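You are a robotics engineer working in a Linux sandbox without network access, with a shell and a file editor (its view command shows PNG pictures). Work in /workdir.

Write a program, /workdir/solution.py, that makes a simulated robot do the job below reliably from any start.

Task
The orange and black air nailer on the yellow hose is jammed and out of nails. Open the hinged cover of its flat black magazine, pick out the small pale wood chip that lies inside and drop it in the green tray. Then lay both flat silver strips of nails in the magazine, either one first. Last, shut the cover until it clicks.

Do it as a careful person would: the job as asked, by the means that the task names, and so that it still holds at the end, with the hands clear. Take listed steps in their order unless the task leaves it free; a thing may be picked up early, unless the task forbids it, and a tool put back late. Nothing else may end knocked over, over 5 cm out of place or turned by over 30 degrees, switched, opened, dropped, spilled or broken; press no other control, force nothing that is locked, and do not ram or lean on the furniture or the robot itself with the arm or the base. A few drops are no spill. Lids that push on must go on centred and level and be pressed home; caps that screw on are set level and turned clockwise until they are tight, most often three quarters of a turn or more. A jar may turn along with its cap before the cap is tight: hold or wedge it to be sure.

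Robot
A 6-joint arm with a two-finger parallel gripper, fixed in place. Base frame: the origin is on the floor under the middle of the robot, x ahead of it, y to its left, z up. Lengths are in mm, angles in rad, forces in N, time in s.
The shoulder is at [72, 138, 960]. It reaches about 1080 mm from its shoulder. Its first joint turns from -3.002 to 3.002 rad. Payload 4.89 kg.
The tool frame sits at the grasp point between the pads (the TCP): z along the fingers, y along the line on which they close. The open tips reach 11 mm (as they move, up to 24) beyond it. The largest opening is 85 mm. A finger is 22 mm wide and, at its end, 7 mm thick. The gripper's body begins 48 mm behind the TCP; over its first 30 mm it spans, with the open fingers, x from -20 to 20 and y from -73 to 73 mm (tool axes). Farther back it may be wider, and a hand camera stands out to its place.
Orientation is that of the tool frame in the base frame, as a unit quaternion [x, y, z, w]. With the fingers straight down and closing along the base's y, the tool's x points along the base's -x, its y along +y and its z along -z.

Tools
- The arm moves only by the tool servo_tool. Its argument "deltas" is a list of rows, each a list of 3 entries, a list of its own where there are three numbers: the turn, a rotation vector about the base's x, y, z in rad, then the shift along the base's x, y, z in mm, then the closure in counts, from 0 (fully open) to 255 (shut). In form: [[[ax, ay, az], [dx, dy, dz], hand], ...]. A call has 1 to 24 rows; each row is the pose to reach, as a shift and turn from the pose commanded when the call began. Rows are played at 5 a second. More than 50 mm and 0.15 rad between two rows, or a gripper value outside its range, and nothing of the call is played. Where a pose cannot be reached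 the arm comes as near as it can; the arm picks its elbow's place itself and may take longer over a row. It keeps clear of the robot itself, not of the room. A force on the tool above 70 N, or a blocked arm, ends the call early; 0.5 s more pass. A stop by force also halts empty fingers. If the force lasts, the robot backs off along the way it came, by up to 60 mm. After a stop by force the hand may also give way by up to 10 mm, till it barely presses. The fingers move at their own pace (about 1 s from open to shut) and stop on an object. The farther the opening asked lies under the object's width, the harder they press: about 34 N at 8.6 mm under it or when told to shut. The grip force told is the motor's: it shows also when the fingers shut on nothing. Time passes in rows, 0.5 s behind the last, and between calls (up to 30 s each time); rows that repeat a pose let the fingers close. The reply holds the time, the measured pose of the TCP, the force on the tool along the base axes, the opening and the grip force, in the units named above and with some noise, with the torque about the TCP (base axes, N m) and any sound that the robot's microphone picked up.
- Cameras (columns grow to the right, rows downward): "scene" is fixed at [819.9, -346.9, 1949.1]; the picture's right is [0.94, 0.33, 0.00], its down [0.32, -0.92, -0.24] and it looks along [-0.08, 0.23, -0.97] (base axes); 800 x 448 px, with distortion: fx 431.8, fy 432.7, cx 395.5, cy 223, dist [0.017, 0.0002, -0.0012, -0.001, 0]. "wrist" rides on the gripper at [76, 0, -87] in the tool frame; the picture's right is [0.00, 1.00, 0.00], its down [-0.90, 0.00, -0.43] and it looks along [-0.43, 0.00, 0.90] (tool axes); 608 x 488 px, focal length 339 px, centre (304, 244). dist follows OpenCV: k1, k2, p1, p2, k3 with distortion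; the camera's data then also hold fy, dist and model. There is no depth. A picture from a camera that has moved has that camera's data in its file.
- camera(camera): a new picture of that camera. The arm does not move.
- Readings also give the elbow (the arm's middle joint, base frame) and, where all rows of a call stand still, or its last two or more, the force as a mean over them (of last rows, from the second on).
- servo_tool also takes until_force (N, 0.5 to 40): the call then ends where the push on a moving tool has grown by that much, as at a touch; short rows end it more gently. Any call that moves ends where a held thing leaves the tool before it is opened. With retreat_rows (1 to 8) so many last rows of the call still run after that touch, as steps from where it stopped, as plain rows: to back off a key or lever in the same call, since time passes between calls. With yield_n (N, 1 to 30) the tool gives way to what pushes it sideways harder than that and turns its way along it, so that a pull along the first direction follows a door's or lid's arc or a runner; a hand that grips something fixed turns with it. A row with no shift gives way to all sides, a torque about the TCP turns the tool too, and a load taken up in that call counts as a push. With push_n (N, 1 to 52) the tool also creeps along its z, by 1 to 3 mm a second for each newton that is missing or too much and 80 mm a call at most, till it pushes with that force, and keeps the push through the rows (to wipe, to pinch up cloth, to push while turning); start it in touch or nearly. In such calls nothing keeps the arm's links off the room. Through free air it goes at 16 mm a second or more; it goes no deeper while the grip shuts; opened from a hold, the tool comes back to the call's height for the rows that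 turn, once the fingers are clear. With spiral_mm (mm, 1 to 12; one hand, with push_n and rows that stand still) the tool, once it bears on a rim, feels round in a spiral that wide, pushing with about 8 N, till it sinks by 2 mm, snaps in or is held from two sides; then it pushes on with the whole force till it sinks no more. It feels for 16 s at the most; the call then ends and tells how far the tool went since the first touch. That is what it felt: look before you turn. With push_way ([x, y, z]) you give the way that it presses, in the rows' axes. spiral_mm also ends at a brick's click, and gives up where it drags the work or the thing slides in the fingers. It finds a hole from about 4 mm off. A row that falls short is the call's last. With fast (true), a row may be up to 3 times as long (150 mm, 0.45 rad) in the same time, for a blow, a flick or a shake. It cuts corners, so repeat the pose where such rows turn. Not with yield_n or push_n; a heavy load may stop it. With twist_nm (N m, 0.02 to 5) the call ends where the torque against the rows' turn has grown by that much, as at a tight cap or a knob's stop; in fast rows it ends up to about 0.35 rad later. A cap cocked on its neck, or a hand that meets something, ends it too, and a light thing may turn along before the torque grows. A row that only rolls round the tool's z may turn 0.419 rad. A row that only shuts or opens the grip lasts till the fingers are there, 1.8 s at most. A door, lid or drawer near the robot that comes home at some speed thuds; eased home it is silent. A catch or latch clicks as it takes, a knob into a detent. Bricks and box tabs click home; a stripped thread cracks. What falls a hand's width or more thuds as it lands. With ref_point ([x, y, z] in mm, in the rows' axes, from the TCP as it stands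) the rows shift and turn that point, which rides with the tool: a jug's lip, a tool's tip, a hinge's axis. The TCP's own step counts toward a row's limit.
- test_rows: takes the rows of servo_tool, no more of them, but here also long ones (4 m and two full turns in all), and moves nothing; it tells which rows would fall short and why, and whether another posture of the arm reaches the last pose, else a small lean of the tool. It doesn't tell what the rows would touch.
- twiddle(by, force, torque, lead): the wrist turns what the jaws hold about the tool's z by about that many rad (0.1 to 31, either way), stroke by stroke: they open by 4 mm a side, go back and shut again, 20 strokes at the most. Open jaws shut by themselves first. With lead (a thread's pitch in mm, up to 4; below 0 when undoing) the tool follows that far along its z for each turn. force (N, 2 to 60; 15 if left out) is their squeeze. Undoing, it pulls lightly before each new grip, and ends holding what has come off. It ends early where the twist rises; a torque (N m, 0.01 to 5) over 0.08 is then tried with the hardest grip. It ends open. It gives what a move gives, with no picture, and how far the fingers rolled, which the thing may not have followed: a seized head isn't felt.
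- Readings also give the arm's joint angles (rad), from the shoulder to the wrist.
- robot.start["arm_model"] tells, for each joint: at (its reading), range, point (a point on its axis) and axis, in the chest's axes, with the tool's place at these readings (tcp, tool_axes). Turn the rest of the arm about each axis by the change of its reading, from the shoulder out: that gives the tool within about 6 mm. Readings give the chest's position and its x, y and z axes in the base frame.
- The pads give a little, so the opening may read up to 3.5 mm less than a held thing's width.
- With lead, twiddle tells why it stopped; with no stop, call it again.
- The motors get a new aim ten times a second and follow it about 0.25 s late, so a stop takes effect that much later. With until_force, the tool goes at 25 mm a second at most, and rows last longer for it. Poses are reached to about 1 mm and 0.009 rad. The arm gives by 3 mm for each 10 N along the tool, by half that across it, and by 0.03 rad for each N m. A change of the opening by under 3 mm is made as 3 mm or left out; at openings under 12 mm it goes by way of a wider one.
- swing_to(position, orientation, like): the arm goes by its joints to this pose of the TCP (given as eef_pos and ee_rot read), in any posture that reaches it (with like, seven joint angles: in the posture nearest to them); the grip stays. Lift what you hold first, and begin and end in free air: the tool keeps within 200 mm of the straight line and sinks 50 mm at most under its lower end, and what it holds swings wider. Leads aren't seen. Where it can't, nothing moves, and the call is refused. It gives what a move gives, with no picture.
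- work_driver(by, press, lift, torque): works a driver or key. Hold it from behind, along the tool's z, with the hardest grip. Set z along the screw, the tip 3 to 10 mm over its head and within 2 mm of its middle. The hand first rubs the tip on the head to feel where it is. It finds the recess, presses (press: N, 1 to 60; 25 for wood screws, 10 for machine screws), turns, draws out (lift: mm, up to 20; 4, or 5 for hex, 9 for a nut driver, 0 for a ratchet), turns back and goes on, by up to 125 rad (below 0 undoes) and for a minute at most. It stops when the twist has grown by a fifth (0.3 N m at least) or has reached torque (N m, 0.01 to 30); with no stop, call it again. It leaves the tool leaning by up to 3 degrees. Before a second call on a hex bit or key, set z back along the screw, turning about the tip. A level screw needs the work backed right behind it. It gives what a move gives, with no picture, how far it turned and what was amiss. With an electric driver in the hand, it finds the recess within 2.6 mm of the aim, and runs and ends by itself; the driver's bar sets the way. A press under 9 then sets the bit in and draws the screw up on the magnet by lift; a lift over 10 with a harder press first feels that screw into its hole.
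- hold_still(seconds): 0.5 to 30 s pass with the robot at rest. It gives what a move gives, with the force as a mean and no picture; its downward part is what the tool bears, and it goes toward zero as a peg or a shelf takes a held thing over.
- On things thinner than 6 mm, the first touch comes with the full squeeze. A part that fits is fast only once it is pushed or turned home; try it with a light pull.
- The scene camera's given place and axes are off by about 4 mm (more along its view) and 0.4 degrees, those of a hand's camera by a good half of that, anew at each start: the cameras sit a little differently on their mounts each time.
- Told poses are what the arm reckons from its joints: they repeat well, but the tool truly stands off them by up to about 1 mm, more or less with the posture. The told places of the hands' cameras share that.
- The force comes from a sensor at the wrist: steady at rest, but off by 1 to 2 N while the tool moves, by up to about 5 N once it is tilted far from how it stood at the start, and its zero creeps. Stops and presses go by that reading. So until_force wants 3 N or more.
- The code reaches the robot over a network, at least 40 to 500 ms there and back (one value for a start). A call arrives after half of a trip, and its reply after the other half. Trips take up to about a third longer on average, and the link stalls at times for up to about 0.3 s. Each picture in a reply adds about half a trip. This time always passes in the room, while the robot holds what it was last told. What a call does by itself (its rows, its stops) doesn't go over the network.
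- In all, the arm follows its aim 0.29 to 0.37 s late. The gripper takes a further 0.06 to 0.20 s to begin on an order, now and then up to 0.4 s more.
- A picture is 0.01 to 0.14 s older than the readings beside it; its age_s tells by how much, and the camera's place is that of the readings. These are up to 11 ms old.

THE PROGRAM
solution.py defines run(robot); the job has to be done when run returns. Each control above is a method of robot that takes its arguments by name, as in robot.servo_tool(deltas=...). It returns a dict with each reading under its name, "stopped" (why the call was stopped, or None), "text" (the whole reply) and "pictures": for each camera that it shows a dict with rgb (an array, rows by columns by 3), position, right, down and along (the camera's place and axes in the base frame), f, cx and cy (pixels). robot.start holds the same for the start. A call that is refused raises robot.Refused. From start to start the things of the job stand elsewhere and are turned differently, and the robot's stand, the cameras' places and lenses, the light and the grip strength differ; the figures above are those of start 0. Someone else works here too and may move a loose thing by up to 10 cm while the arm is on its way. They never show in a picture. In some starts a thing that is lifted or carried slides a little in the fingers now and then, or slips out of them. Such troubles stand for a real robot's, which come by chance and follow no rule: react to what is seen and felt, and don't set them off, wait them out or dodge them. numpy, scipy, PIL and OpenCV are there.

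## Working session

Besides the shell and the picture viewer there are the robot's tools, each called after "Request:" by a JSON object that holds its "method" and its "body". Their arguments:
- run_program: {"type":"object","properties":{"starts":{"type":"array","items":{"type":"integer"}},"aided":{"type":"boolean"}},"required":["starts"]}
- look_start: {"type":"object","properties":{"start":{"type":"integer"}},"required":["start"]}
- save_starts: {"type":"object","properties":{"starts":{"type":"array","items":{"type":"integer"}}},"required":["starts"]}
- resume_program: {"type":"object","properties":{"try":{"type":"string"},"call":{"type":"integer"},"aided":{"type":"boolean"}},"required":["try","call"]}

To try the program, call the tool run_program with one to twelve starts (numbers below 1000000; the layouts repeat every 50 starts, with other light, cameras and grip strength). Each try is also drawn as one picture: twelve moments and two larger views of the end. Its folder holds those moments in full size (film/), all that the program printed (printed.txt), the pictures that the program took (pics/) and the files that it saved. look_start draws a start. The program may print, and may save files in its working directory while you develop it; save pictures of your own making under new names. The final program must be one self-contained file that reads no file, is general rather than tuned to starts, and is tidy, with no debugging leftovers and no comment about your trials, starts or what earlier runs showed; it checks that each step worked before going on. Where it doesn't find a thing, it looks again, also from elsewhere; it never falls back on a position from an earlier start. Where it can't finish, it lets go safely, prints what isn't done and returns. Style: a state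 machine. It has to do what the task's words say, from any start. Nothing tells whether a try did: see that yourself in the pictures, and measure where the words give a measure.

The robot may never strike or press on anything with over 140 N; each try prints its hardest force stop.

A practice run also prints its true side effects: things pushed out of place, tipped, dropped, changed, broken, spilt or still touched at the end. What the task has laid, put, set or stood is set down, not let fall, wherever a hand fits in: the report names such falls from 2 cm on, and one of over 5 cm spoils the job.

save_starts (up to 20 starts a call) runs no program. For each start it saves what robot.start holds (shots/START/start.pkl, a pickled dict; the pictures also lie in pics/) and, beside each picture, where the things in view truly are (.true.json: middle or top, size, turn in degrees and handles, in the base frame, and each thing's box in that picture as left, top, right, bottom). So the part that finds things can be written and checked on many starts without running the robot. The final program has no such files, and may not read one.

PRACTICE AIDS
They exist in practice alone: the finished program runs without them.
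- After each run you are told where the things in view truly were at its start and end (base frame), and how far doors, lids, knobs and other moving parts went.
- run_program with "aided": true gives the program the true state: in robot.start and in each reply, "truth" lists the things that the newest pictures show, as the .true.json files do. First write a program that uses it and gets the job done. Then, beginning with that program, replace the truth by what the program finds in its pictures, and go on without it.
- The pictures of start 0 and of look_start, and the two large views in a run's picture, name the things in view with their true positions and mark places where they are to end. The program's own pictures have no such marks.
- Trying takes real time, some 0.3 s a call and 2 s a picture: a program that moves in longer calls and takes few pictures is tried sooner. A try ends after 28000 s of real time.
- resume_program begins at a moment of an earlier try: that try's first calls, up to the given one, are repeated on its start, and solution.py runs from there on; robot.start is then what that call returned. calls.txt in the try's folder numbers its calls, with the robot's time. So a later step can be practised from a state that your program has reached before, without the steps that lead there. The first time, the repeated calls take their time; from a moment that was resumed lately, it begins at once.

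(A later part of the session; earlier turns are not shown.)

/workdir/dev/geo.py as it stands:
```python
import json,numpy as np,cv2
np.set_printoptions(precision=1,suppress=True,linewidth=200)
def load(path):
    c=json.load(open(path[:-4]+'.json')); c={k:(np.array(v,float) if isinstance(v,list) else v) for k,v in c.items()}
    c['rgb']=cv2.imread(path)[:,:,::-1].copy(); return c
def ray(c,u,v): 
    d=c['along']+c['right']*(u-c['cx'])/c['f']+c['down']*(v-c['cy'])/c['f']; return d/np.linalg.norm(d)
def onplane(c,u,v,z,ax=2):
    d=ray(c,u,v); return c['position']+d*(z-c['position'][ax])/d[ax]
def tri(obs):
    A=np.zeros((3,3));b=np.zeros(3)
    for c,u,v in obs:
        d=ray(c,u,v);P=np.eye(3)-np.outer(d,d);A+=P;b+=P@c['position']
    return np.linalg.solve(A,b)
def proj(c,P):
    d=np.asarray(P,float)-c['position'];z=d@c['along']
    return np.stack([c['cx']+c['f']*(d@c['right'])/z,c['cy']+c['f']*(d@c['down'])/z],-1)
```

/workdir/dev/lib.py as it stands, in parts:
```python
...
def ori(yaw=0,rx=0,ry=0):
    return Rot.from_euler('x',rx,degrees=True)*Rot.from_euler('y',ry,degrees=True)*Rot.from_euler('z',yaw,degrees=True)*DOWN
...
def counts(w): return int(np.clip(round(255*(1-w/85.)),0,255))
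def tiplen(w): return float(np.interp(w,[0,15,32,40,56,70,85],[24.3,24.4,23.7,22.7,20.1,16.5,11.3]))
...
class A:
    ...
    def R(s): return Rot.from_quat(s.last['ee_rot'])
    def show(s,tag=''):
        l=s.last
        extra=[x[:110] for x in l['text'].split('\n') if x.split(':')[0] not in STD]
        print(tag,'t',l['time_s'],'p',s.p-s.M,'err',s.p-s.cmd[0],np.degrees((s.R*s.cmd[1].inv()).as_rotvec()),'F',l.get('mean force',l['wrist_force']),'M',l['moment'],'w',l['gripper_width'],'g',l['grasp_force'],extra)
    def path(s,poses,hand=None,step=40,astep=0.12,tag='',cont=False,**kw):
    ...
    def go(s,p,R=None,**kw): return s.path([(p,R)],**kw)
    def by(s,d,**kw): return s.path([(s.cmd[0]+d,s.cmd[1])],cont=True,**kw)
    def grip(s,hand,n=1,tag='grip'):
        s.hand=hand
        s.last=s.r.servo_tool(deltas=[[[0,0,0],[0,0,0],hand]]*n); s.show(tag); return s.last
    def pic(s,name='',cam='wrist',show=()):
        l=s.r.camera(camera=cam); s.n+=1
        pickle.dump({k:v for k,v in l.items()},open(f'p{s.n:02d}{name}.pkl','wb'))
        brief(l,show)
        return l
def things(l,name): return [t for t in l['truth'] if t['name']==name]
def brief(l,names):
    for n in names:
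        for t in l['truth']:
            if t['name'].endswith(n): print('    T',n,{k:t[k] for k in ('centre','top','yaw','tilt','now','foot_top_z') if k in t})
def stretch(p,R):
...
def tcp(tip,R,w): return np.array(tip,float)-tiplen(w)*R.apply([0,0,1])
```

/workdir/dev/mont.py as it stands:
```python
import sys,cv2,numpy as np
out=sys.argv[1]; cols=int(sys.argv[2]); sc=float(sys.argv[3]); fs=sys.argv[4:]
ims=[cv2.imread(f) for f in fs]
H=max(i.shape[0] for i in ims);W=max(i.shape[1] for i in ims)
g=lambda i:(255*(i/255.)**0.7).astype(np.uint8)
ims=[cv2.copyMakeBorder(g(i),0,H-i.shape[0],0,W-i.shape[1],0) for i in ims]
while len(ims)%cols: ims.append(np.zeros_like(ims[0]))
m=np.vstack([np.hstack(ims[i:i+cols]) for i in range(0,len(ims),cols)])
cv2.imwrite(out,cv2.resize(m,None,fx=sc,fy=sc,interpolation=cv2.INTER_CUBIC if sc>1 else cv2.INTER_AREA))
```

```bash
cd /workdir; d=$(ls -d runs/*_start2 | tail -1); cat $d/printed.txt | sed -e "s/'stopped in row[^]]*/STOP/" -e "s/err.*\] F/F/" | cut -c1-135 | grep -v -E "w 4[34]\.|^ t.* w 3[78]\."
```

```text
    [677.0, -207.0, 881.0] 128.0 0
===== 0 0 160
touch t 84.2 p [-193.1   -8.9    2.5] F [-0.2, -0.2, 0.0] M [0.01, -0.02, -0.01] w 38.0 g 0.0 [STOP]
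grip t 85.8 p [-193.1   -9.1    3.2] F [-0.23, -0.32, 1.23] M [-0.04, -0.07, 0.01] w 32.0 g 0.2 []
 t 87.3 p [-193.5   -8.6   22.8] F [-0.4, -0.5, -0.5] M [0.05, -0.05, -0.02] w 32.0 g 0.1 []
    [677.0, -207.0, 881.0] 128.0 0
    [677.0, -207.0, 881.0] 128.0 0
===== 0 0 161
touch t 93.1 p [-192.1   -9.3    2.6] F [-0.2, -0.2, 0.4] M [0.02, -0.02, 0.01] w 38.0 g 0.0 [STOP]
grip t 94.7 p [-192.1   -9.1    3.1] F [-0.24, 0.39, 1.16] M [0.05, 0.0, 0.01] w 32.0 g 0.5 []
 t 96.2 p [-192.9   -8.9   22.6] F [-0.1, 0.1, -0.4] M [-0.02, -0.02, 0.0] w 32.0 g 0.1 []
    [677.0, -207.0, 881.0] 128.0 0
    [677.0, -207.0, 881.0] 128.0 0
===== 0 0 162
touch t 102.2 p [-192.7   -9.2    2.4] F [-0.2, 0.2, 0.3] M [-0.04, -0.01, 0.01] w 38.0 g 0.1 [STOP]
grip t 108.4 p [-192.9   -9.1    3.5] F [-0.86, 0.6, 2.26] M [-0.08, -0.05, -0.01] w 30.8 g 0.0 []
 t 109.9 p [-193.4   -8.7   22.5] F [-0.2, -0.1, -0.6] M [0.02, -0.02, 0.0] w 30.8 g 0.1 []
    [677.0, -207.0, 881.0] 128.0 0
    [677.0, -207.0, 881.0] 128.0 0
===== 15 0 168
touch t 116.6 p [-187.9   -5.4    4.6] F [-0.2, -0.1, 0.3] M [0.02, -0.06, 0.0] w 38.0 g 0.0 [STOP]
grip t 118.1 p [-187.6   -5.1    5.3] F [-0.45, 0.08, 1.7] M [0.06, -0.01, 0.02] w 31.5 g 17.9 []
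 t 119.7 p [-188.    -4.8   24.8] F [-0.6, -0.2, -0.3] M [0.02, -0.07, 0.0] w 31.5 g 17.6 []
    [677.0, -207.0, 900.0] 128.0 0
 t 121.5 p [-187.4   -4.9    5.9] F [-0.3, -0.2, -0.6] M [0.01, -0.05, 0.0] w 31.5 g 17.6 []
    [678.0, -208.0, 881.0] 128.0 0
===== 15 0 161
touch t 127.0 p [-187.3   -7.     4.5] F [-0.4, 0.2, 0.1] M [-0.03, -0.06, 0.01] w 38.4 g 0.0 [STOP]
grip t 128.7 p [-187.3   -7.1    5.2] F [-0.12, -0.34, 0.81] M [-0.04, -0.06, 0.0] w 31.5 g 0.4 []
 t 130.2 p [-187.5   -6.5   25.2] F [-0.3, 0.2, -1.3] M [-0.07, -0.01, 0.0] w 31.5 g 0.0 []
    [678.0, -208.0, 881.0] 128.0 0
    [678.0, -208.0, 881.0] 128.0 0
===== -35 0 168
touch t 137.0 p [-202.4  -18.     4.7] F [0.8, -0.2, 0.5] M [-0.01, 0.06, 0.07] w 38.4 g 0.2 [STOP]
grip t 138.8 p [-202.5  -18.     5.5] F [0.56, 0.35, 1.91] M [0.02, 0.01, 0.03] w 31.5 g 18.0 []
 t 140.3 p [-202.7  -18.2   24.7] F [0.8, -0.2, -1.0] M [0.04, 0.02, 0.06] w 31.5 g 18.0 []
    [678.0, -208.0, 900.0] 128.0 0
 t 142.1 p [-202.   -18.1    6.6] F [0.8, 0.3, -0.1] M [-0.05, 0.08, 0.03] w 31.5 g 18.3 []
    [678.0, -208.0, 881.0] 128.0 0
===== 0 2 168
touch t 148.2 p [-192.4   -9.8    3.1] F [-0.1, 0.2, 0.4] M [-0.05, -0.02, 0.01] w 38.9 g 0.1 [STOP]
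grip t 150.3 p [-192.2   -9.8    4.6] F [-0.4, 0.47, 1.81] M [0.01, -0.02, -0.01] w 28.8 g 1.0 []
 t 151.9 p [-192.    -9.7   23.1] F [-0.2, 0.1, -0.9] M [-0.01, 0.0, -0.01] w 28.8 g 0.0 []
    [679.0, -209.0, 881.0] 128.0 0
    [679.0, -209.0, 881.0] 128.0 0
===== 0 -2 168
touch t 157.8 p [-190.1  -12.4    3.3] F [0.3, 0.2, 0.4] M [-0.08, 0.01, 0.01] w 37.5 g 0.7 [STOP]
grip t 159.4 p [-190.2  -12.2    4.7] F [0.1, 0.21, 1.85] M [-0.08, 0.03, 0.0] w 28.8 g 0.4 []
 t 160.9 p [-190.4  -12.2   23.9] F [-0.1, 0.1, -1.0] M [-0.01, -0.03, -0.02] w 28.8 g 0.0 []
    [679.0, -209.0, 881.0] 128.0 0
    [679.0, -209.0, 881.0] 128.0 0
===== drag 2 16
 t 165.1 p [-190.7  -10.1   12.4] F [-0.1, 0.0, -0.1] M [0.0, -0.02, 0.02] w 15.6 g 0.2 []
touch t 166.9 p [-190.7  -10.2    5.7] F [0.0, 0.1, 0.4] M [-0.01, -0.02, 0.02] w 15.6 g 0.1 [STOP]
 t 167.8 p [-190.8  -10.2    5.6] F [-0.7, 0.3, 3.9] M [0.01, 0.0, 0.02] w 15.6 g 0.0 []
 t 170.8 p [-191.2   18.5    5.4] F [-0.8, -1.6, 3.8] M [0.05, 0.01, 0.01] w 15.6 g 0.1 []
 t 171.7 p [-190.9   19.2   28. ] F [-0.4, 0.2, -0.4] M [-0.05, -0.05, 0.0] w 15.6 g 0.2 []
    [679.0, -182.0, 881.0] 106.0 0
===== drag 4 16
 t 173.1 p [-190.9   16.1   12.5] F [0.3, 0.6, -0.1] M [-0.08, 0.04, 0.01] w 15.6 g 0.1 []
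touch t 175.0 p [-191.1   16.     5.7] F [0.2, -0.1, 0.5] M [0.0, 0.02, 0.01] w 15.6 g 0.1 [STOP]
 t 175.9 p [-191.1   16.     5.5] F [-1.7, 0.9, 8.2] M [0.0, 0.04, 0.01] w 15.6 g 0.0 []
 t 178.9 p [-190.9  -13.4    5.3] F [0.7, 2.5, 7.7] M [-0.04, -0.01, -0.06] w 15.6 g 0.2 []
 t 179.9 p [-191.2  -13.3   26.3] F [-0.3, 0.3, -0.9] M [-0.06, -0.04, -0.01] w 15.6 g 0.0 []
    [679.0, -211.0, 881.0] 131.0 0
```

```bash
cd /workdir; sed -i "s/        print(tag,'t',l\['time_s'\]/        log(tag,'t',l['time_s']/; s/if t\['name'\].endswith(n): print(/if t['name'].endswith(n): log(/" dev/lib.py; cat >> dev/lib.py <<'E'
def log(*x):
    with open('log.txt','a') as f: print(*x,file=f)
E
cat > dev/t7.py <<'E'
def run(robot):
    a=A(robot,0); M=np.array(things(robot.start,'nailer magazine')[0]['top']); a.M=M
    S=things(robot.start,'brad strip')
    st=min(S,key=lambda t:t['centre'][1])
    a.go(np.array(st['centre'])+[0,0,170],ori(0),hand=counts(40))
    def strip(pic=False):
        l=robot.camera(camera='wrist') if pic else a.last
        return min(things(l,'brad strip'),key=lambda t:np.linalg.norm(np.array(t['centre'])-a.p))
    st=strip(True)
    for pitch,off,cmd,lat in ((5,0,29,0),(8,0,29,2),(15,0,29,2),(15,6,29,-2),(15,15,29,0),(15,0,26,0),(15,0,0,0),(15,15,0,0),(25,0,29,2),(25,15,0,0)):
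        c=np.array(st['centre']); c[2]=880; yaw=(st['yaw']+90+90)%180-90; R=ori(yaw)*Rot.from_euler('y',-pitch,degrees=True)
        corner=min((np.array([s*11,0,tiplen(32)]) for s in (-1,1)),key=lambda v:R.apply(v)[2])
        P=c+ori(yaw).apply([off,lat,0])-R.apply(corner)
        a.go(P+[0,0,25],R,hand=counts(40))
        a.go(P+[0,0,3],R,step=10)
        a.by([0,0,-12],step=2,until_force=3,tag='touch'); p0=a.p
        a.grip(counts(cmd),3); w,g=a.last['gripper_width'],a.last['grasp_force']
        a.by([0,0,40],step=10); s1=strip()
        out=f"pitch {pitch} off {off} cmd {cmd} lat {lat}: w {w} g {g} up {s1['centre'][2]-881} tilt {s1['tilt']}"
        if s1['centre'][2]>890:
            Q=ori(yaw)*Rot.from_euler('x',25,degrees=True)*ori(yaw).inv()
            a.path([(p0+[0,0,90],Q*R),(p0+[0,-40,90],R),(p0+[0,0,40],R)]); s2=strip()
            out+=f" | after {np.array(s2['centre'])-s1['centre']} tilt {s2['tilt']} w {a.last['gripper_width']} g {a.last['grasp_force']}"
            a.go(p0+[0,0,2],R,step=12)
        log('RES',out)
        a.grip(counts(40),2); a.by([0,0,25]); st=strip()
E
cat dev/lib.py dev/t7.py > solution.py
```

```text
(no output)
```

Request:
{"method": "run_program", "body": {"starts": [7,3,12], "aided": true}}

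```text
start 7: the program ran to its end; ended at 134 s after 90 calls; force stops 0; side effects: brad strip was let fall 4 cm into its place; picture: runs/010_start7/film.png
truly, at the start (base frame, mm): nailer magazine cover middle [581.0, -394.0, 918.0], turned to -0.0 degrees (shut 0.0, open 95.0); sorting tray middle [825.0, -175.0, 897.0], turned -144.0 degrees; brad strip middle [440.0, -615.0, 881.0], turned 91.0 degrees; nailer magazine top [570.0, -398.0, 900.0], turned 90.0 degrees; brad strip middle [364.0, -534.0, 881.0], turned -15.0 degrees; brad nailer trigger middle [520.0, -458.0, 910.0], slid to -0.0 (shut 0.0, open 6.0); brad nailer middle [553.0, -454.0, 909.0], turned 90.0 degrees; nailing block middle [430.0, -200.0, 899.0], turned -10.0 degrees; blow gun middle [661.0, -635.0, 892.0], turned 75.0 degrees
truly, at the end (base frame, mm): nailer magazine cover middle [581.0, -394.0, 918.0], turned to -0.0 degrees (shut 0.0, open 95.0); sorting tray middle [825.0, -175.0, 897.0], turned -144.0 degrees; brad strip middle [405.0, -644.0, 881.0], turned 92.0 degrees; nailer magazine top [570.0, -398.0, 900.0], turned 90.0 degrees; brad strip middle [364.0, -534.0, 881.0], turned -15.0 degrees; brad nailer trigger middle [520.0, -458.0, 910.0], slid to -0.0 (shut 0.0, open 6.0); brad nailer middle [553.0, -454.0, 909.0], turned 90.0 degrees; blow gun middle [661.0, -635.0, 892.0], turned 75.0 degrees; blow gun trigger middle [640.0, -675.0, 892.0], slid to -0.0 (shut 0.0, open 8.0); nailing block middle [430.0, -200.0, 899.0], turned -10.0 degrees
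truly, parts that move: nailer magazine cover turns from 0 (shut) to 95 (open) degrees: -0 at the start, -0 to -0 on the way, -0 at the end; brad nailer trigger slides from 0 (shut) to 6 (open) mm: -0 at the start, -0 to -0 on the way, -0 at the end; blow gun trigger slides from 0 (shut) to 8 (open) mm: -0 at the start, -0 to -0 on the way, -0 at the end

start 3: the program ran to its end; ended at 158 s after 91 calls; force stops 0; side effects: brad strip was let fall 5 cm into its place; picture: runs/010_start3/film.png
truly, at the start (base frame, mm): nailer magazine cover middle [781.0, -194.0, 918.0], turned to -0.0 degrees (shut 0.0, open 95.0); sorting tray middle [856.0, -17.0, 897.0], turned 5.0 degrees; brad strip middle [601.0, -455.0, 881.0], turned 146.0 degrees; nailer magazine top [770.0, -198.0, 900.0], turned 90.0 degrees; brad strip middle [569.0, -283.0, 881.0], turned 97.0 degrees; nailing block middle [630.0, 0.0, 899.0], turned -10.0 degrees; brad nailer trigger middle [720.0, -258.0, 910.0], slid to -0.0 (shut 0.0, open 6.0); brad nailer middle [753.0, -254.0, 909.0], turned 90.0 degrees; spare charger middle [680.0, 220.0, 905.0], turned -94.0 degrees
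truly, at the end (base frame, mm): nailer magazine cover middle [781.0, -194.0, 918.0], turned to -0.0 degrees (shut 0.0, open 95.0); sorting tray middle [856.0, -17.0, 897.0], turned 5.0 degrees; brad strip middle [561.0, -465.0, 881.0], turned -110.0 degrees; nailer magazine top [770.0, -198.0, 900.0], turned 90.0 degrees; brad strip middle [569.0, -283.0, 881.0], turned 97.0 degrees; brad nailer trigger middle [720.0, -258.0, 910.0], slid to -0.0 (shut 0.0, open 6.0); brad nailer middle [753.0, -254.0, 909.0], turned 90.0 degrees; blow gun middle [861.0, -435.0, 892.0], turned 75.0 degrees; nailing block middle [630.0, 0.0, 899.0], turned -10.0 degrees
truly, parts that move: nailer magazine cover turns from 0 (shut) to 95 (open) degrees: -0 at the start, -0 to -0 on the way, -0 at the end; brad nailer trigger slides from 0 (shut) to 6 (open) mm: -0 at the start, -0 to -0 on the way, -0 at the end; blow gun trigger slides from 0 (shut) to 8 (open) mm: -0 at the start, -0 to -0 on the way, -0 at the end

start 12: the program crashed; ended at 150 s after 78 calls; force stops 0; side effects: brad strip was let fall 4 cm into its place; picture: runs/010_start12/film.png
truly, at the start (base frame, mm): nailer magazine cover middle [831.0, -94.0, 918.0], turned to -0.0 degrees (shut 0.0, open 95.0); sorting tray middle [991.0, 127.0, 897.0], turned -146.0 degrees; brad strip middle [622.0, -193.0, 881.0], turned 13.0 degrees; nailer magazine top [820.0, -98.0, 900.0], turned 90.0 degrees; brad strip middle [682.0, -387.0, 881.0], turned 87.0 degrees; nailing block middle [680.0, 100.0, 899.0], turned -10.0 degrees; brad nailer trigger middle [770.0, -158.0, 910.0], slid to -0.0 (shut 0.0, open 6.0); brad nailer middle [803.0, -154.0, 909.0], turned 90.0 degrees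; spare charger middle [730.0, 320.0, 905.0], turned -94.0 degrees
truly, at the end (base frame, mm): 
truly, parts that move: nailer magazine cover turns from 0 (shut) to 95 (open) degrees: -0 at the start, -0 to -0 on the way, -0 at the end; brad nailer trigger slides from 0 (shut) to 6 (open) mm: -0 at the start, -0 to -0 on the way, -0 at the end; blow gun trigger slides from 0 (shut) to 8 (open) mm: -0 at the start, -0 to -0 on the way, -0 at the end
Traceback (most recent call last):
  File "solution.py", line 81, in run
    a.path([(p0+[0,0,90],Q*R),(p0+[0,-40,90],R),(p0+[0,0,40],R)]); s2=strip()
                                                                      ~~~~~^^
  File "solution.py", line 67, in strip
    return min(things(l,'brad strip'),key=lambda t:np.linalg.norm(np.array(t['centre'])-a.p))
ValueError: min() iterable argument is empty
```

```bash
cd /workdir; for d in runs/010_*; do echo $d; grep RES $d/log.txt; done
```

```text
runs/010_start12
RES pitch 5 off 0 cmd 29 lat 0: w 28.9 g 0.0 up 0.0 tilt 0
RES pitch 8 off 0 cmd 29 lat 2: w 31.7 g 16.8 up 38.0 tilt 0 | after [  3.  25. -38.] tilt 0 w 29.1 g 0.0
RES pitch 15 off 0 cmd 29 lat 2: w 31.7 g 17.7 up 39.0 tilt 0 | after [  5.  16. -39.] tilt 0 w 29.1 g 0.0
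RES pitch 15 off 6 cmd 29 lat -2: w 31.7 g 17.4 up 39.0 tilt 0 | after [  7.   1. -39.] tilt 0 w 28.9 g 0.1
RES pitch 15 off 15 cmd 29 lat 0: w 31.7 g 17.3 up 39.0 tilt 1 | after [ -9.  -5. -39.] tilt 0 w 29.1 g 0.1
RES pitch 15 off 0 cmd 26 lat 0: w 31.7 g 23.6 up 39.0 tilt 0 | after [ -6.   0. -39.] tilt 0 w 24.4 g 0.1
RES pitch 15 off 0 cmd 0 lat 0: w 31.2 g 40.8 up 39.0 tilt 0 | after [ -1.  -3. -39.] tilt 0 w 0.0 g 28.5
RES pitch 15 off 15 cmd 0 lat 0: w 31.7 g 41.0 up 39.0 tilt 0 | after [  4. -28. -39.] tilt 0 w 0.0 g 33.2
runs/010_start3
RES pitch 5 off 0 cmd 29 lat 0: w 29.1 g 0.9 up 0.0 tilt 0
RES pitch 8 off 0 cmd 29 lat 2: w 31.6 g 18.5 up 39.0 tilt 0 | after [  3.  -4. -39.] tilt 0 w 28.8 g 0.0
RES pitch 15 off 0 cmd 29 lat 2: w 31.6 g 16.6 up 39.0 tilt 0 | after [-11.  -1. -39.] tilt 0 w 28.8 g 0.1
RES pitch 15 off 6 cmd 29 lat -2: w 31.6 g 17.6 up 39.0 tilt 0 | after [  3.   2. -39.] tilt 0 w 28.8 g 0.1
RES pitch 15 off 15 cmd 29 lat 0: w 31.6 g 18.6 up 38.0 tilt 1 | after [ 14. -14. -38.] tilt 0 w 29.7 g 0.0
RES pitch 15 off 0 cmd 26 lat 0: w 31.6 g 21.5 up 39.0 tilt 0 | after [ -1.   4. -39.] tilt 0 w 24.4 g 0.0
RES pitch 15 off 0 cmd 0 lat 0: w 31.6 g 38.1 up 39.0 tilt 0 | after [-25.   6. -39.] tilt 0 w 0.0 g 26.4
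RES pitch 15 off 15 cmd 0 lat 0: w 31.1 g 37.9 up 38.0 tilt 0 | after [  3.   1. -38.] tilt 0 w 0.0 g 30.1
RES pitch 25 off 0 cmd 29 lat 2: w 31.6 g 17.9 up 39.0 tilt 0 | after [  0.   1. -39.] tilt 0 w 29.1 g 0.0
RES pitch 25 off 15 cmd 0 lat 0: w 31.6 g 37.8 up 39.0 tilt 0 | after [ -8.  -7. -39.] tilt 0 w 0.0 g 28.3
runs/010_start7
RES pitch 5 off 0 cmd 29 lat 0: w 29.2 g 0.7 up 0.0 tilt 0
RES pitch 8 off 0 cmd 29 lat 2: w 31.5 g 17.3 up 38.0 tilt 0 | after [ -1.  -3. -38.] tilt 0 w 29.2 g 0.1
RES pitch 15 off 0 cmd 29 lat 2: w 31.5 g 16.8 up 39.0 tilt 0 | after [ -4.  -2. -39.] tilt 0 w 28.8 g 0.0
RES pitch 15 off 6 cmd 29 lat -2: w 31.5 g 17.2 up 39.0 tilt 0 | after [  2.  -4. -39.] tilt 0 w 28.5 g 0.5
RES pitch 15 off 15 cmd 29 lat 0: w 31.5 g 17.3 up 39.0 tilt 0 | after [-13.   0. -39.] tilt 0 w 28.8 g 0.1
RES pitch 15 off 0 cmd 26 lat 0: w 31.5 g 17.2 up 39.0 tilt 0 | after [ -6.   3. -39.] tilt 0 w 23.5 g 0.1
RES pitch 15 off 0 cmd 0 lat 0: w 31.2 g 25.2 up 39.0 tilt 0 | after [  0.  -4. -39.] tilt 0 w 0.0 g 17.6
RES pitch 15 off 15 cmd 0 lat 0: w 31.2 g 25.8 up 39.0 tilt 0 | after [  7.  -1. -39.] tilt 0 w 0.0 g 20.8
RES pitch 25 off 0 cmd 29 lat 2: w 31.5 g 17.3 up 39.0 tilt 0 | after [ -6.  -2. -39.] tilt 0 w 28.8 g 0.0
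RES pitch 25 off 15 cmd 0 lat 0: w 31.5 g 25.6 up 39.0 tilt 0 | after [ -2.  -3. -39.] tilt 0 w 0.0 g 21.2
```

```bash
cd /workdir; sed -e "s/err.*\] F/F/" runs/010_start3/log.txt | cut -c1-190 | grep -B3 "RES" | grep -v "^--" | head -40; cat runs/010_start3/calls.txt | sed -n 10,20p
```

```text
touch t 8.9 p [-164.  -249.5    2.4] F [0.3, 0.0, 0.8] M [-0.02, 0.05, 0.01] w 40.9 g 0.1 ['stopped in row 5: the force on the tool changed by as much as was asked; the commanded pose now li
grip t 10.7 p [-164.2 -249.5    4.6] F [-0.99, 0.74, 4.24] M [-0.03, 0.09, -0.02] w 29.1 g 0.9 []
 t 12.3 p [-163.9 -249.6   42.5] F [-0.5, 1.0, 0.3] M [-0.15, -0.07, -0.04] w 28.8 g 0.0 []
RES pitch 5 off 0 cmd 29 lat 0: w 29.1 g 0.9 up 0.0 tilt 0
 t 22.8 p [-166.7 -249.4   42.6] F [0.1, 0.1, -0.2] M [-0.01, 0.04, 0.0] w 31.6 g 17.7 []
 t 24.3 p [-166.3 -249.1   87. ] F [0.5, 0.6, 0.9] M [-0.07, 0.12, -0.05] w 28.8 g 0.0 ['stopped in row 4: the held thing left the tool; the commanded pose is now the measured one']
 t 26.5 p [-167.  -249.     5.4] F [0.0, 1.0, 1.8] M [-0.13, 0.01, 0.01] w 28.8 g 0.1 []
RES pitch 8 off 0 cmd 29 lat 2: w 31.6 g 18.5 up 39.0 tilt 0 | after [  3.  -4. -39.] tilt 0 w 28.8 g 0.0
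 t 36.9 p [-166.8 -255.6   43.5] F [0.1, 0.6, -0.5] M [-0.07, 0.04, -0.04] w 31.6 g 18.8 []
 t 38.4 p [-167.  -255.5   87.5] F [0.7, 1.4, 0.3] M [-0.18, 0.11, -0.11] w 28.8 g 0.1 ['stopped in row 4: the held thing left the tool; the commanded pose is now the measured one']
 t 40.8 p [-167.1 -254.9    6.2] F [0.7, 0.9, 3.2] M [-0.12, 0.12, -0.01] w 28.8 g 0.0 []
RES pitch 15 off 0 cmd 29 lat 2: w 31.6 g 16.6 up 39.0 tilt 0 | after [-11.  -1. -39.] tilt 0 w 28.8 g 0.1
 t 51.1 p [-182.  -260.4   43.7] F [1.1, 0.5, 0.0] M [-0.08, 0.2, 0.01] w 31.6 g 18.0 []
 t 52.6 p [-183.  -259.6   87.7] F [0.3, -0.1, 0.3] M [0.03, 0.06, 0.0] w 28.8 g 0.1 ['stopped in row 4: the held thing left the tool; the commanded pose is now the measured one']
 t 54.9 p [-182.6 -260.2    6.5] F [0.6, 0.1, 1.4] M [-0.07, 0.08, 0.01] w 28.8 g 0.1 []
RES pitch 15 off 6 cmd 29 lat -2: w 31.6 g 17.6 up 39.0 tilt 0 | after [  3.   2. -39.] tilt 0 w 28.8 g 0.1
 t 65.9 p [-180.5 -267.3   43.2] F [0.8, 0.5, -0.1] M [-0.09, 0.15, 0.0] w 31.6 g 18.2 []
 t 67.3 p [-179.9 -266.9   81.7] F [0.3, 0.5, 0.2] M [-0.06, 0.1, -0.02] w 29.7 g 0.0 ['stopped in row 4: the held thing left the tool; the commanded pose is now the measured one']
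 t 69.5 p [-180.3 -266.5    6.2] F [0.1, 0.3, 2.7] M [0.0, 0.05, 0.01] w 29.7 g 0.1 []
RES pitch 15 off 15 cmd 29 lat 0: w 31.6 g 18.6 up 38.0 tilt 1 | after [ 14. -14. -38.] tilt 0 w 29.7 g 0.0
 t 84.1 p [-162.3 -275.4   43.8] F [0.1, -0.2, 0.4] M [0.02, -0.02, 0.02] w 31.6 g 22.1 []
 t 85.9 p [-161.4 -275.2   86.9] F [-0.3, -1.1, 0.4] M [0.13, -0.11, -0.03] w 24.4 g 0.0 ['stopped in row 4: the held thing left the tool; the commanded pose is now the measured one']
 t 88.1 p [-162.2 -275.5    6.6] F [0.3, 0.1, 2.5] M [0.07, 0.02, 0.01] w 24.4 g 0.1 []
RES pitch 15 off 0 cmd 26 lat 0: w 31.6 g 21.5 up 39.0 tilt 0 | after [ -1.   4. -39.] tilt 0 w 24.4 g 0.0
 t 98.8 p [-166.6 -273.    43.4] F [0.5, -0.4, 1.0] M [0.08, 0.05, -0.02] w 31.6 g 37.9 []
 t 100.3 p [-166.8 -273.5   88.2] F [-0.3, -1.8, 0.2] M [0.22, -0.09, -0.06] w 0.0 g 26.4 ['stopped in row 4: the held thing left the tool; the commanded pose is now the measured one']
 t 102.5 p [-166.6 -273.3    5.4] F [0.0, -0.6, 0.6] M [0.11, -0.04, 0.02] w 0.0 g 26.0 []
RES pitch 15 off 0 cmd 0 lat 0: w 31.6 g 38.1 up 39.0 tilt 0 | after [-25.   6. -39.] tilt 0 w 0.0 g 26.4
 t 118.8 p [-205.6 -271.1   43.5] F [1.1, 0.1, 0.4] M [-0.06, 0.2, 0.02] w 31.1 g 38.1 []
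 t 120.1 p [-206.  -272.3   74.7] F [0.8, 0.3, 0.3] M [-0.06, 0.17, -0.01] w 0.0 g 30.1 ['stopped in row 3: the held thing left the tool; the commanded pose is now the measured one']
 t 122.1 p [-205.3 -272.2    6.6] F [1.5, 1.2, 2.7] M [-0.11, 0.22, 0.04] w 0.0 g 28.1 []
RES pitch 15 off 15 cmd 0 lat 0: w 31.1 g 37.9 up 38.0 tilt 0 | after [  3.   1. -38.] tilt 0 w 0.0 g 30.1
 t 136.9 p [-190.8 -259.8   44.2] F [0.8, 0.3, -0.1] M [-0.03, 0.07, -0.04] w 31.6 g 17.4 []
 t 138.5 p [-191.2 -260.1   87.7] F [0.8, -0.5, 0.9] M [0.11, 0.02, -0.05] w 29.1 g 0.0 ['stopped in row 4: the held thing left the tool; the commanded pose is now the measured one']
 t 140.7 p [-190.8 -260.4    6.6] F [0.4, -0.2, 2.5] M [0.1, 0.04, 0.02] w 29.1 g 0.1 []
RES pitch 25 off 0 cmd 29 lat 2: w 31.6 g 17.9 up 39.0 tilt 0 | after [  0.   1. -39.] tilt 0 w 29.1 g 0.0
 t 151.3 p [-193.2 -243.3   43.9] F [0.7, -0.4, -0.4] M [0.04, 0.04, -0.02] w 31.6 g 37.6 []
 t 152.8 p [-192.2 -243.1   85. ] F [0.7, -0.9, 0.7] M [0.13, -0.02, -0.06] w 0.0 g 28.3 ['stopped in row 4: the held thing left the tool; the commanded pose is now the measured one']
 t 155.1 p [-193.2 -243.7    6.1] F [0.2, -0.4, 0.2] M [0.06, -0.02, 0.0] w 0.0 g 28.2 []
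RES pitch 25 off 15 cmd 0 lat 0: w 31.6 g 37.8 up 39.0 tilt 0 | after [ -8.  -7. -39.] tilt 0 w 0.0 g 28.3
10 16.0 s servo_tool
11 17.4 s servo_tool
12 19.1 s servo_tool
13 21.2 s servo_tool
14 22.8 s servo_tool
15 24.3 s servo_tool
16 26.5 s servo_tool
17 28.0 s servo_tool
18 29.0 s servo_tool
19 30.2 s servo_tool
20 31.7 s servo_tool
```

```bash
cd /workdir; cat > /tmp/m.py <<'E'
import sys;sys.path.insert(0,'dev')
from geo import *
M=np.array([870,-198,900])
c=load('runs/007_start2/pics/102_wrist.png');d=load('runs/007_start2/pics/108_wrist.png')
for k in (c,d):
    col=k['rgb'][85:125,150:200].mean(1)
    print([(85+i,int(v[0])) for i,v in enumerate(col)])
    print([ (v,onplane(k,175,v,880)[0].round(1)-M[0]) for v in range(90,116,3)])
E
python3 /tmp/m.py
cat > dev/t8.py <<'E'
def run(robot):
    a=A(robot,0); M=np.array(things(robot.start,'nailer magazine')[0]['top']); a.M=M
    S=things(robot.start,'brad strip')
    st=min(S,key=lambda t:t['centre'][1])
    a.go(np.array(st['centre'])+[0,0,170],ori(0),hand=counts(40))
    def strip(pic=False):
        l=robot.camera(camera='wrist') if pic else a.last
        s=min(things(l,'brad strip'),key=lambda t:np.linalg.norm(np.array(t['centre'])-a.p)); log('   S',np.array(s['centre'])-M,s['yaw'],s['tilt']); return s
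    st=strip(True)
    def pinch(pitch=15):
        c=np.array(st['centre']); c[2]=880; yaw=(st['yaw']+90+90)%180-90; R=ori(yaw)*Rot.from_euler('y',-pitch,degrees=True)
        corner=min((np.array([s*11,0,tiplen(32)]) for s in (-1,1)),key=lambda v:R.apply(v)[2])
        P=c-R.apply(corner)
        a.go(P+[0,0,25],R,hand=counts(40)); a.go(P+[0,0,3],R,step=10)
        a.by([0,0,-12],step=2,until_force=3,tag='touch'); a.grip(counts(27),3); return a.p,R,yaw
    p0,R,yaw=pinch()
    a.by([0,0,15],step=5); a.last=robot.hold_still(seconds=10); a.show('held')
    for i in range(5): a.by([0,0,25],step=10,tag='up')
    a.by([0,-60,0],step=20,tag='side'); a.by([0,60,0],step=20,tag='side')
    a.go(p0+[0,0,15],R,tag='down'); strip()
    for r in (5,10,15,20,25,30):
        Q=ori(yaw)*Rot.from_euler('x',r,degrees=True)*ori(yaw).inv()
        a.go(p0+[0,0,20],Q*R,astep=.02,tag=f'roll{r}'); strip()
    a.go(p0+[0,0,3],R); a.grip(counts(40),2); a.by([0,0,25]); st=strip()
    # slide over the edge
    c=np.array(st['centre']); c[2]=880; yaw=(st['yaw']+90+90)%180-90; R=ori(yaw)
    a.go(tcp(c+[0,0,8],R,16),R,step=20,hand=counts(16))
    a.by([0,0,-12],step=2,until_force=3,tag='touch'); a.by([0,0,-3])
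    a.path([(np.array([M[0]-240+16,c[1],a.cmd[0][2]]),ori(0))],step=5,astep=.05,cont=True)
    a.by([0,0,40]); a.pic(); st=strip()
    c=np.array(st['centre']); c[2]=880; yaw=(st['yaw']+90+90)%180-90; R=ori(yaw)
    g=c+ori(yaw).apply([35,0,0])
    a.go(tcp(g+[0,0,20],R,42),R,hand=counts(42)); a.go(tcp(g+[0,0,-3],R,32),R,step=5,until_force=4); a.pic()
    a.grip(counts(27),3); a.by([0,0,15],step=5); a.pic(); strip()
    a.by([80,0,10],step=20); p0=a.p
    for r in (10,20,30,-30,0):
        Q=ori(yaw)*Rot.from_euler('x',r,degrees=True)*ori(yaw).inv()
        a.go(p0,Q*R,tag=f'roll{r}'); strip()
    a.by([0,0,100]); a.by([0,0,-100]); strip(); a.pic()
    a.by([0,0,-30],step=3,until_force=3);strip(); a.grip(counts(40),2); a.by([0,0,25]); st=strip()
E
cat dev/lib.py dev/t8.py > solution.py
```

```text
[(85, 234), (86, 235), (87, 234), (88, 234), (89, 233), (90, 233), (91, 233), (92, 234), (93, 233), (94, 219), (95, 206), (96, 208), (97, 214), (98, 206), (99, 183), (100, 160), (101, 148), (102, 147), (103, 147), (104, 148), (105, 148), (106, 148), (107, 148), (108, 147), (109, 147), (110, 147), (111, 147), (112, 147), (113, 147), (114, 147), (115, 147), (116, 147), (117, 147), (118, 147), (119, 147), (120, 147), (121, 147), (122, 148), (123, 148), (124, 148)]
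[(90, np.float64(-242.79999999999995)), (93, np.float64(-241.5)), (96, np.float64(-240.10000000000002)), (99, np.float64(-238.79999999999995)), (102, np.float64(-237.5)), (105, np.float64(-236.10000000000002)), (108, np.float64(-234.70000000000005)), (111, np.float64(-233.39999999999998)), (114, np.float64(-232.0))]
[(85, 221), (86, 222), (87, 222), (88, 222), (89, 222), (90, 223), (91, 225), (92, 228), (93, 230), (94, 231), (95, 231), (96, 231), (97, 232), (98, 236), (99, 236), (100, 213), (101, 214), (102, 223), (103, 226), (104, 223), (105, 215), (106, 216), (107, 214), (108, 202), (109, 186), (110, 171), (111, 158), (112, 149), (113, 149), (114, 150), (115, 150), (116, 150), (117, 150), (118, 150), (119, 150), (120, 149), (121, 149), (122, 149), (123, 150), (124, 150)]
[(90, np.float64(-244.29999999999995)), (93, np.float64(-243.5)), (96, np.float64(-242.70000000000005)), (99, np.float64(-241.79999999999995)), (102, np.float64(-241.0)), (105, np.float64(-240.20000000000005)), (108, np.float64(-239.29999999999995)), (111, np.float64(-238.5)), (114, np.float64(-237.60000000000002))]
```

Request:
{"method": "run_program", "body": {"starts": [7], "aided": true}}

```text
start 7: the program ran to its end; ended at 79 s after 49 calls; force stops 0; side effects: none; picture: runs/011_start7/film.png
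truly, at the start (base frame, mm): nailer magazine cover middle [581.0, -394.0, 918.0], turned to -0.0 degrees (shut 0.0, open 95.0); sorting tray middle [825.0, -175.0, 897.0], turned -144.0 degrees; brad strip middle [440.0, -615.0, 881.0], turned 91.0 degrees; nailer magazine top [570.0, -398.0, 900.0], turned 90.0 degrees; brad strip middle [364.0, -534.0, 881.0], turned -15.0 degrees; brad nailer trigger middle [520.0, -458.0, 910.0], slid to -0.0 (shut 0.0, open 6.0); brad nailer middle [553.0, -454.0, 909.0], turned 90.0 degrees; nailing block middle [430.0, -200.0, 899.0], turned -10.0 degrees; blow gun middle [661.0, -635.0, 892.0], turned 75.0 degrees
truly, at the end (base frame, mm): nailer magazine cover middle [581.0, -394.0, 918.0], turned to -0.0 degrees (shut 0.0, open 95.0); sorting tray middle [825.0, -175.0, 897.0], turned -144.0 degrees; brad strip middle [427.0, -629.0, 881.0], turned 90.0 degrees; nailer magazine top [570.0, -398.0, 900.0], turned 90.0 degrees; brad strip middle [364.0, -534.0, 881.0], turned -15.0 degrees; brad nailer trigger middle [520.0, -458.0, 910.0], slid to -0.0 (shut 0.0, open 6.0); brad nailer middle [553.0, -454.0, 909.0], turned 90.0 degrees; blow gun middle [661.0, -635.0, 892.0], turned 75.0 degrees; blow gun trigger middle [640.0, -675.0, 892.0], slid to -0.0 (shut 0.0, open 8.0); nailing block middle [430.0, -200.0, 899.0], turned -10.0 degrees
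truly, parts that move: nailer magazine cover turns from 0 (shut) to 95 (open) degrees: -0 at the start, -0 to -0 on the way, -0 at the end; brad nailer trigger slides from 0 (shut) to 6 (open) mm: -0 at the start, -0 to -0 on the way, -0 at the end; blow gun trigger slides from 0 (shut) to 8 (open) mm: -0 at the start, -0 to -0 on the way, -0 at the end
```

```bash
cd /workdir; d=$(ls -d runs/* | tail -1); sed -e "s/err.*\] F/F/" -e "s/M \[.*\] w/w/" -e "s/stopped in row//" $d/log.txt | cut -c1-130; python3 dev/mont.py v/a.png 2 1 $(ls $d/pics/*_wrist.png | tail -4)
```

```text
 t 1.7 p [-129.3 -216.7  151.2] F [-0.6, 0.0, 0.3] w 40.8 g 0.1 []
   S [-130. -217.  -19.] 91.0 0
 t 3.5 p [-126.1 -216.8   30.5] F [-0.4, -1.7, 0.0] w 40.8 g 0.1 []
 t 4.8 p [-125.5 -217.6    8.5] F [0.3, -1.5, 0.7] w 40.8 g 0.2 []
touch t 6.2 p [-125.4 -217.3    5. ] F [-0.5, -1.8, 0.8] w 40.8 g 0.1 [' 4: the force on the tool changed by as much as was asked;
grip t 8.0 p [-125.5 -217.9    6. ] F [0.68, -2.11, 2.17] w 31.5 g 17.9 []
 t 9.3 p [-125.7 -217.4   20.1] F [0.3, -1.8, -1.0] w 31.5 g 17.7 []
held t 20.0 p [-125.7 -217.4   20. ] F [0.36, -1.82, -0.7] w 31.5 g 17.3 []
up t 21.3 p [-125.6 -217.1   45. ] F [0.4, -1.3, -1.0] w 31.5 g 17.5 []
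up t 22.6 p [-125.6 -217.1   69.9] F [0.9, -1.0, -0.3] w 31.5 g 17.1 []
up t 24.0 p [-125.3 -216.8   94.8] F [0.1, -2.4, -1.2] w 31.5 g 17.8 []
up t 25.3 p [-125.5 -216.5  119.5] F [0.4, -1.7, -0.6] w 31.5 g 17.5 []
up t 26.6 p [-125.4 -217.5  144.9] F [-0.1, -1.4, -0.5] w 31.5 g 17.5 []
side t 28.0 p [-125.6 -277.1  144.7] F [-0.1, -1.3, -0.5] w 31.5 g 17.5 []
side t 29.3 p [-125.5 -216.8  145. ] F [0.4, -1.1, 0.4] w 31.5 g 18.1 []
down t 30.8 p [-125.6 -218.8   21. ] F [0.2, -1.4, -0.3] w 31.5 g 17.0 []
   S [-130. -219.   -4.] 91.0 0
roll5 t 32.6 p [-125.7 -217.4   26. ] F [0.7, -1.2, -0.5] w 31.5 g 17.5 []
   S [-130. -219.    1.] 91.0 5
roll10 t 34.4 p [-124.9 -217.8   26.3] F [0.1, -1.1, -0.9] w 27.2 g 0.1 [' 5: the held thing left the tool; the commanded pose is 
   S [-128. -230.  -19.] 98.0 0
roll15 t 36.1 p [-125.4 -217.6   26.1] F [0.2, -1.2, 0.0] w 27.5 g 0.0 []
   S [-128. -230.  -19.] 98.0 0
roll20 t 37.8 p [-125.5 -217.8   26.2] F [-0.3, -0.6, -1.2] w 27.5 g 0.0 []
   S [-128. -230.  -19.] 98.0 0
roll25 t 39.6 p [-125.7 -218.1   25.7] F [-0.1, -1.1, -0.8] w 27.5 g 0.1 []
   S [-128. -230.  -19.] 98.0 0
roll30 t 41.3 p [-125.2 -217.7   26. ] F [-0.8, -1.3, -0.7] w 27.5 g 0.0 []
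   S [-128. -230.  -19.] 98.0 0
 t 43.0 p [-125.4 -218.     9.9] F [-0.3, -1.1, -0.1] w 27.5 g 0.1 []
grip t 44.6 p [-125.7 -218.8    9.5] F [0.47, -1.26, -0.5] w 40.5 g 0.0 []
 t 45.5 p [-125.6 -218.4   34.4] F [0.8, -1.9, -0.3] w 40.5 g 0.1 []
   S [-128. -230.  -19.] 98.0 0
 t 46.9 p [-128.1 -229.9   12.5] F [-0.1, -0.3, 0.7] w 15.5 g 0.0 []
touch t 48.5 p [-128.2 -230.3    6.3] F [-0.2, -0.7, 1.4] w 15.5 g 0.0 [' 5: the force on the tool changed by as much as was asked
 t 49.5 p [-128.2 -230.3    6.2] F [-0.7, 0.2, 6.1] w 15.5 g 0.1 []
 t 54.2 p [-222.8 -230.     6. ] F [2.2, -1.2, 6.4] w 15.5 g 0.1 []
 t 55.2 p [-223.8 -229.4   43.6] F [-0.2, -0.6, -0.1] w 15.5 g 0.0 []
   S [-223. -230.  -19.] 90.0 0
 t 56.6 p [-258.3 -229.6   22.4] F [0.7, -0.6, 1.0] w 42.5 g 0.1 []
 t 58.3 p [-257.5 -230.8    0.3] F [0.2, -0.6, 0.2] w 42.5 g 0.0 []
grip t 60.3 p [-257.3 -230.8    0.4] F [-0.01, -0.3, 0.36] w 32.0 g 17.3 []
 t 61.6 p [-257.5 -230.7   15.2] F [0.1, -0.7, -0.5] w 32.0 g 17.5 []
   S [-222. -230.   -4.] 91.0 0
 t 63.6 p [-177.7 -230.4   25.2] F [0.0, -0.5, -0.2] w 32.0 g 17.6 []
roll10 t 64.7 p [-177.2 -230.1   25.6] F [-0.5, -0.9, -0.5] w 32.0 g 17.4 []
   S [-142. -233.    7.] 90.0 10
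roll20 t 65.8 p [-178.2 -230.6   24.8] F [-0.2, 1.0, -0.4] w 32.0 g 17.6 []
   S [-143. -237.    7.] 91.0 20
roll30 t 67.0 p [-178.4 -230.8   26. ] F [-0.9, 1.0, -1.1] w 32.0 g 17.5 []
   S [-143. -240.    9.] 91.0 30
roll-30 t 69.5 p [-176.9 -230.2   25.1] F [0.6, -1.8, 0.4] w 32.0 g 17.3 []
   S [-142. -221.    8.] 90.0 30
roll0 t 71.2 p [-177.8 -230.5   25. ] F [0.4, -0.7, -0.2] w 32.0 g 17.3 []
   S [-143. -230.    6.] 90.0 0
 t 72.5 p [-177.8 -230.3  124.5] F [1.0, -1.2, -0.3] w 32.0 g 17.3 []
 t 73.9 p [-177.7 -230.7   24.3] F [0.1, -0.6, -0.4] w 32.0 g 17.3 []
   S [-143. -230.    5.] 90.0 0
 t 76.6 p [-177.6 -231.2    4.1] F [-0.3, -0.1, 1.3] w 32.0 g 18.0 [' 9: the force on the tool changed by as much as was asked; th
   S [-143. -231.  -16.] 90.0 0
grip t 78.2 p [-177.6 -231.2    4.1] F [-0.22, -0.15, 1.02] w 40.0 g 0.1 []
 t 79.1 p [-177.8 -231.    29.5] F [-0.2, -0.5, -0.4] w 40.0 g 0.2 []
   S [-143. -231.  -19.] 90.0 0
```

View /workdir/v/a.png

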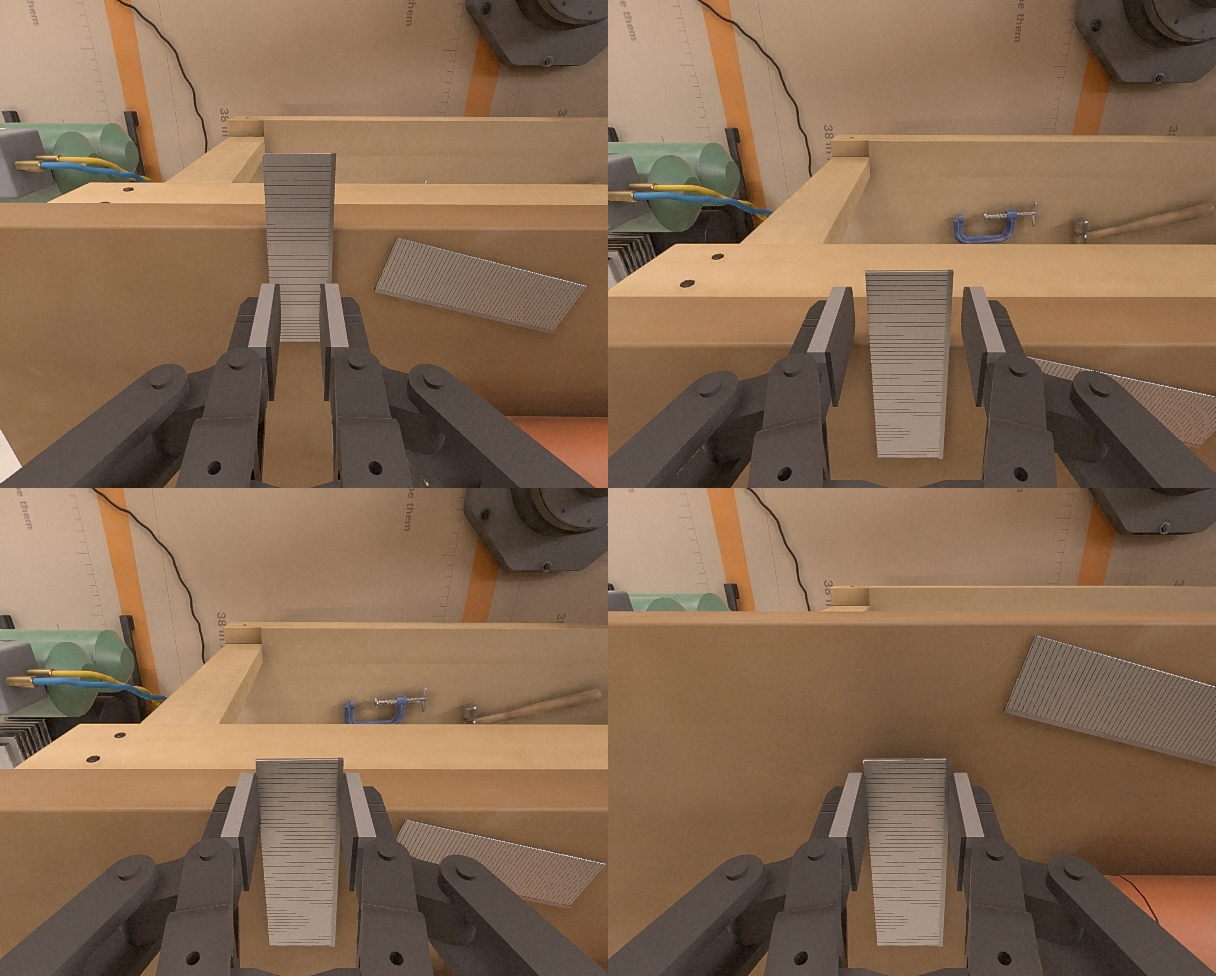

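```bash
cd /workdir; python3 - <<'E'
import sys;sys.path.insert(0,'dev')
from geo import *
M=np.array([870,-198,900.])
def rect(c,z,x0,x1,y0,y1,s):
    X,Y=np.meshgrid(np.arange(x0,x1,1/s),np.arange(y1,y0,-1/s))
    uv=proj(c,np.stack([X+M[0],Y+M[1],X*0+z+M[2]],-1)).astype(np.float32)
    im=cv2.remap(c['rgb'][:,:,::-1].copy(),uv[...,0],uv[...,1],cv2.INTER_CUBIC)
    for x in range(x0,x1,10):
        cv2.line(im,(int((x-x0)*s),0),(int((x-x0)*s),8),(0,0,255),1)
        if x%20==0: cv2.putText(im,str(x),(int((x-x0)*s)-10,22),0,.4,(0,0,255))
    for y in range(y0,y1,10):
        cv2.line(im,(0,int((y1-y)*s)),(8,int((y1-y)*s)),(0,0,255),1);cv2.putText(im,str(y),(10,int((y1-y)*s)+4),0,.4,(0,0,255))
    return im
c=load('runs/007_start2/pics/040_wrist.png');d=load('runs/007_start2/pics/043_wrist.png')
print(c['position']-M,d['position']-M)
cv2.imwrite('v/a.png',np.vstack([rect(c,16,-140,110,-50,60,5),rect(d,16,-140,110,-50,60,5)]))
E
```

```text
[ -0.4  85.  216.1] [ -0.7  75.6 149.9]
```

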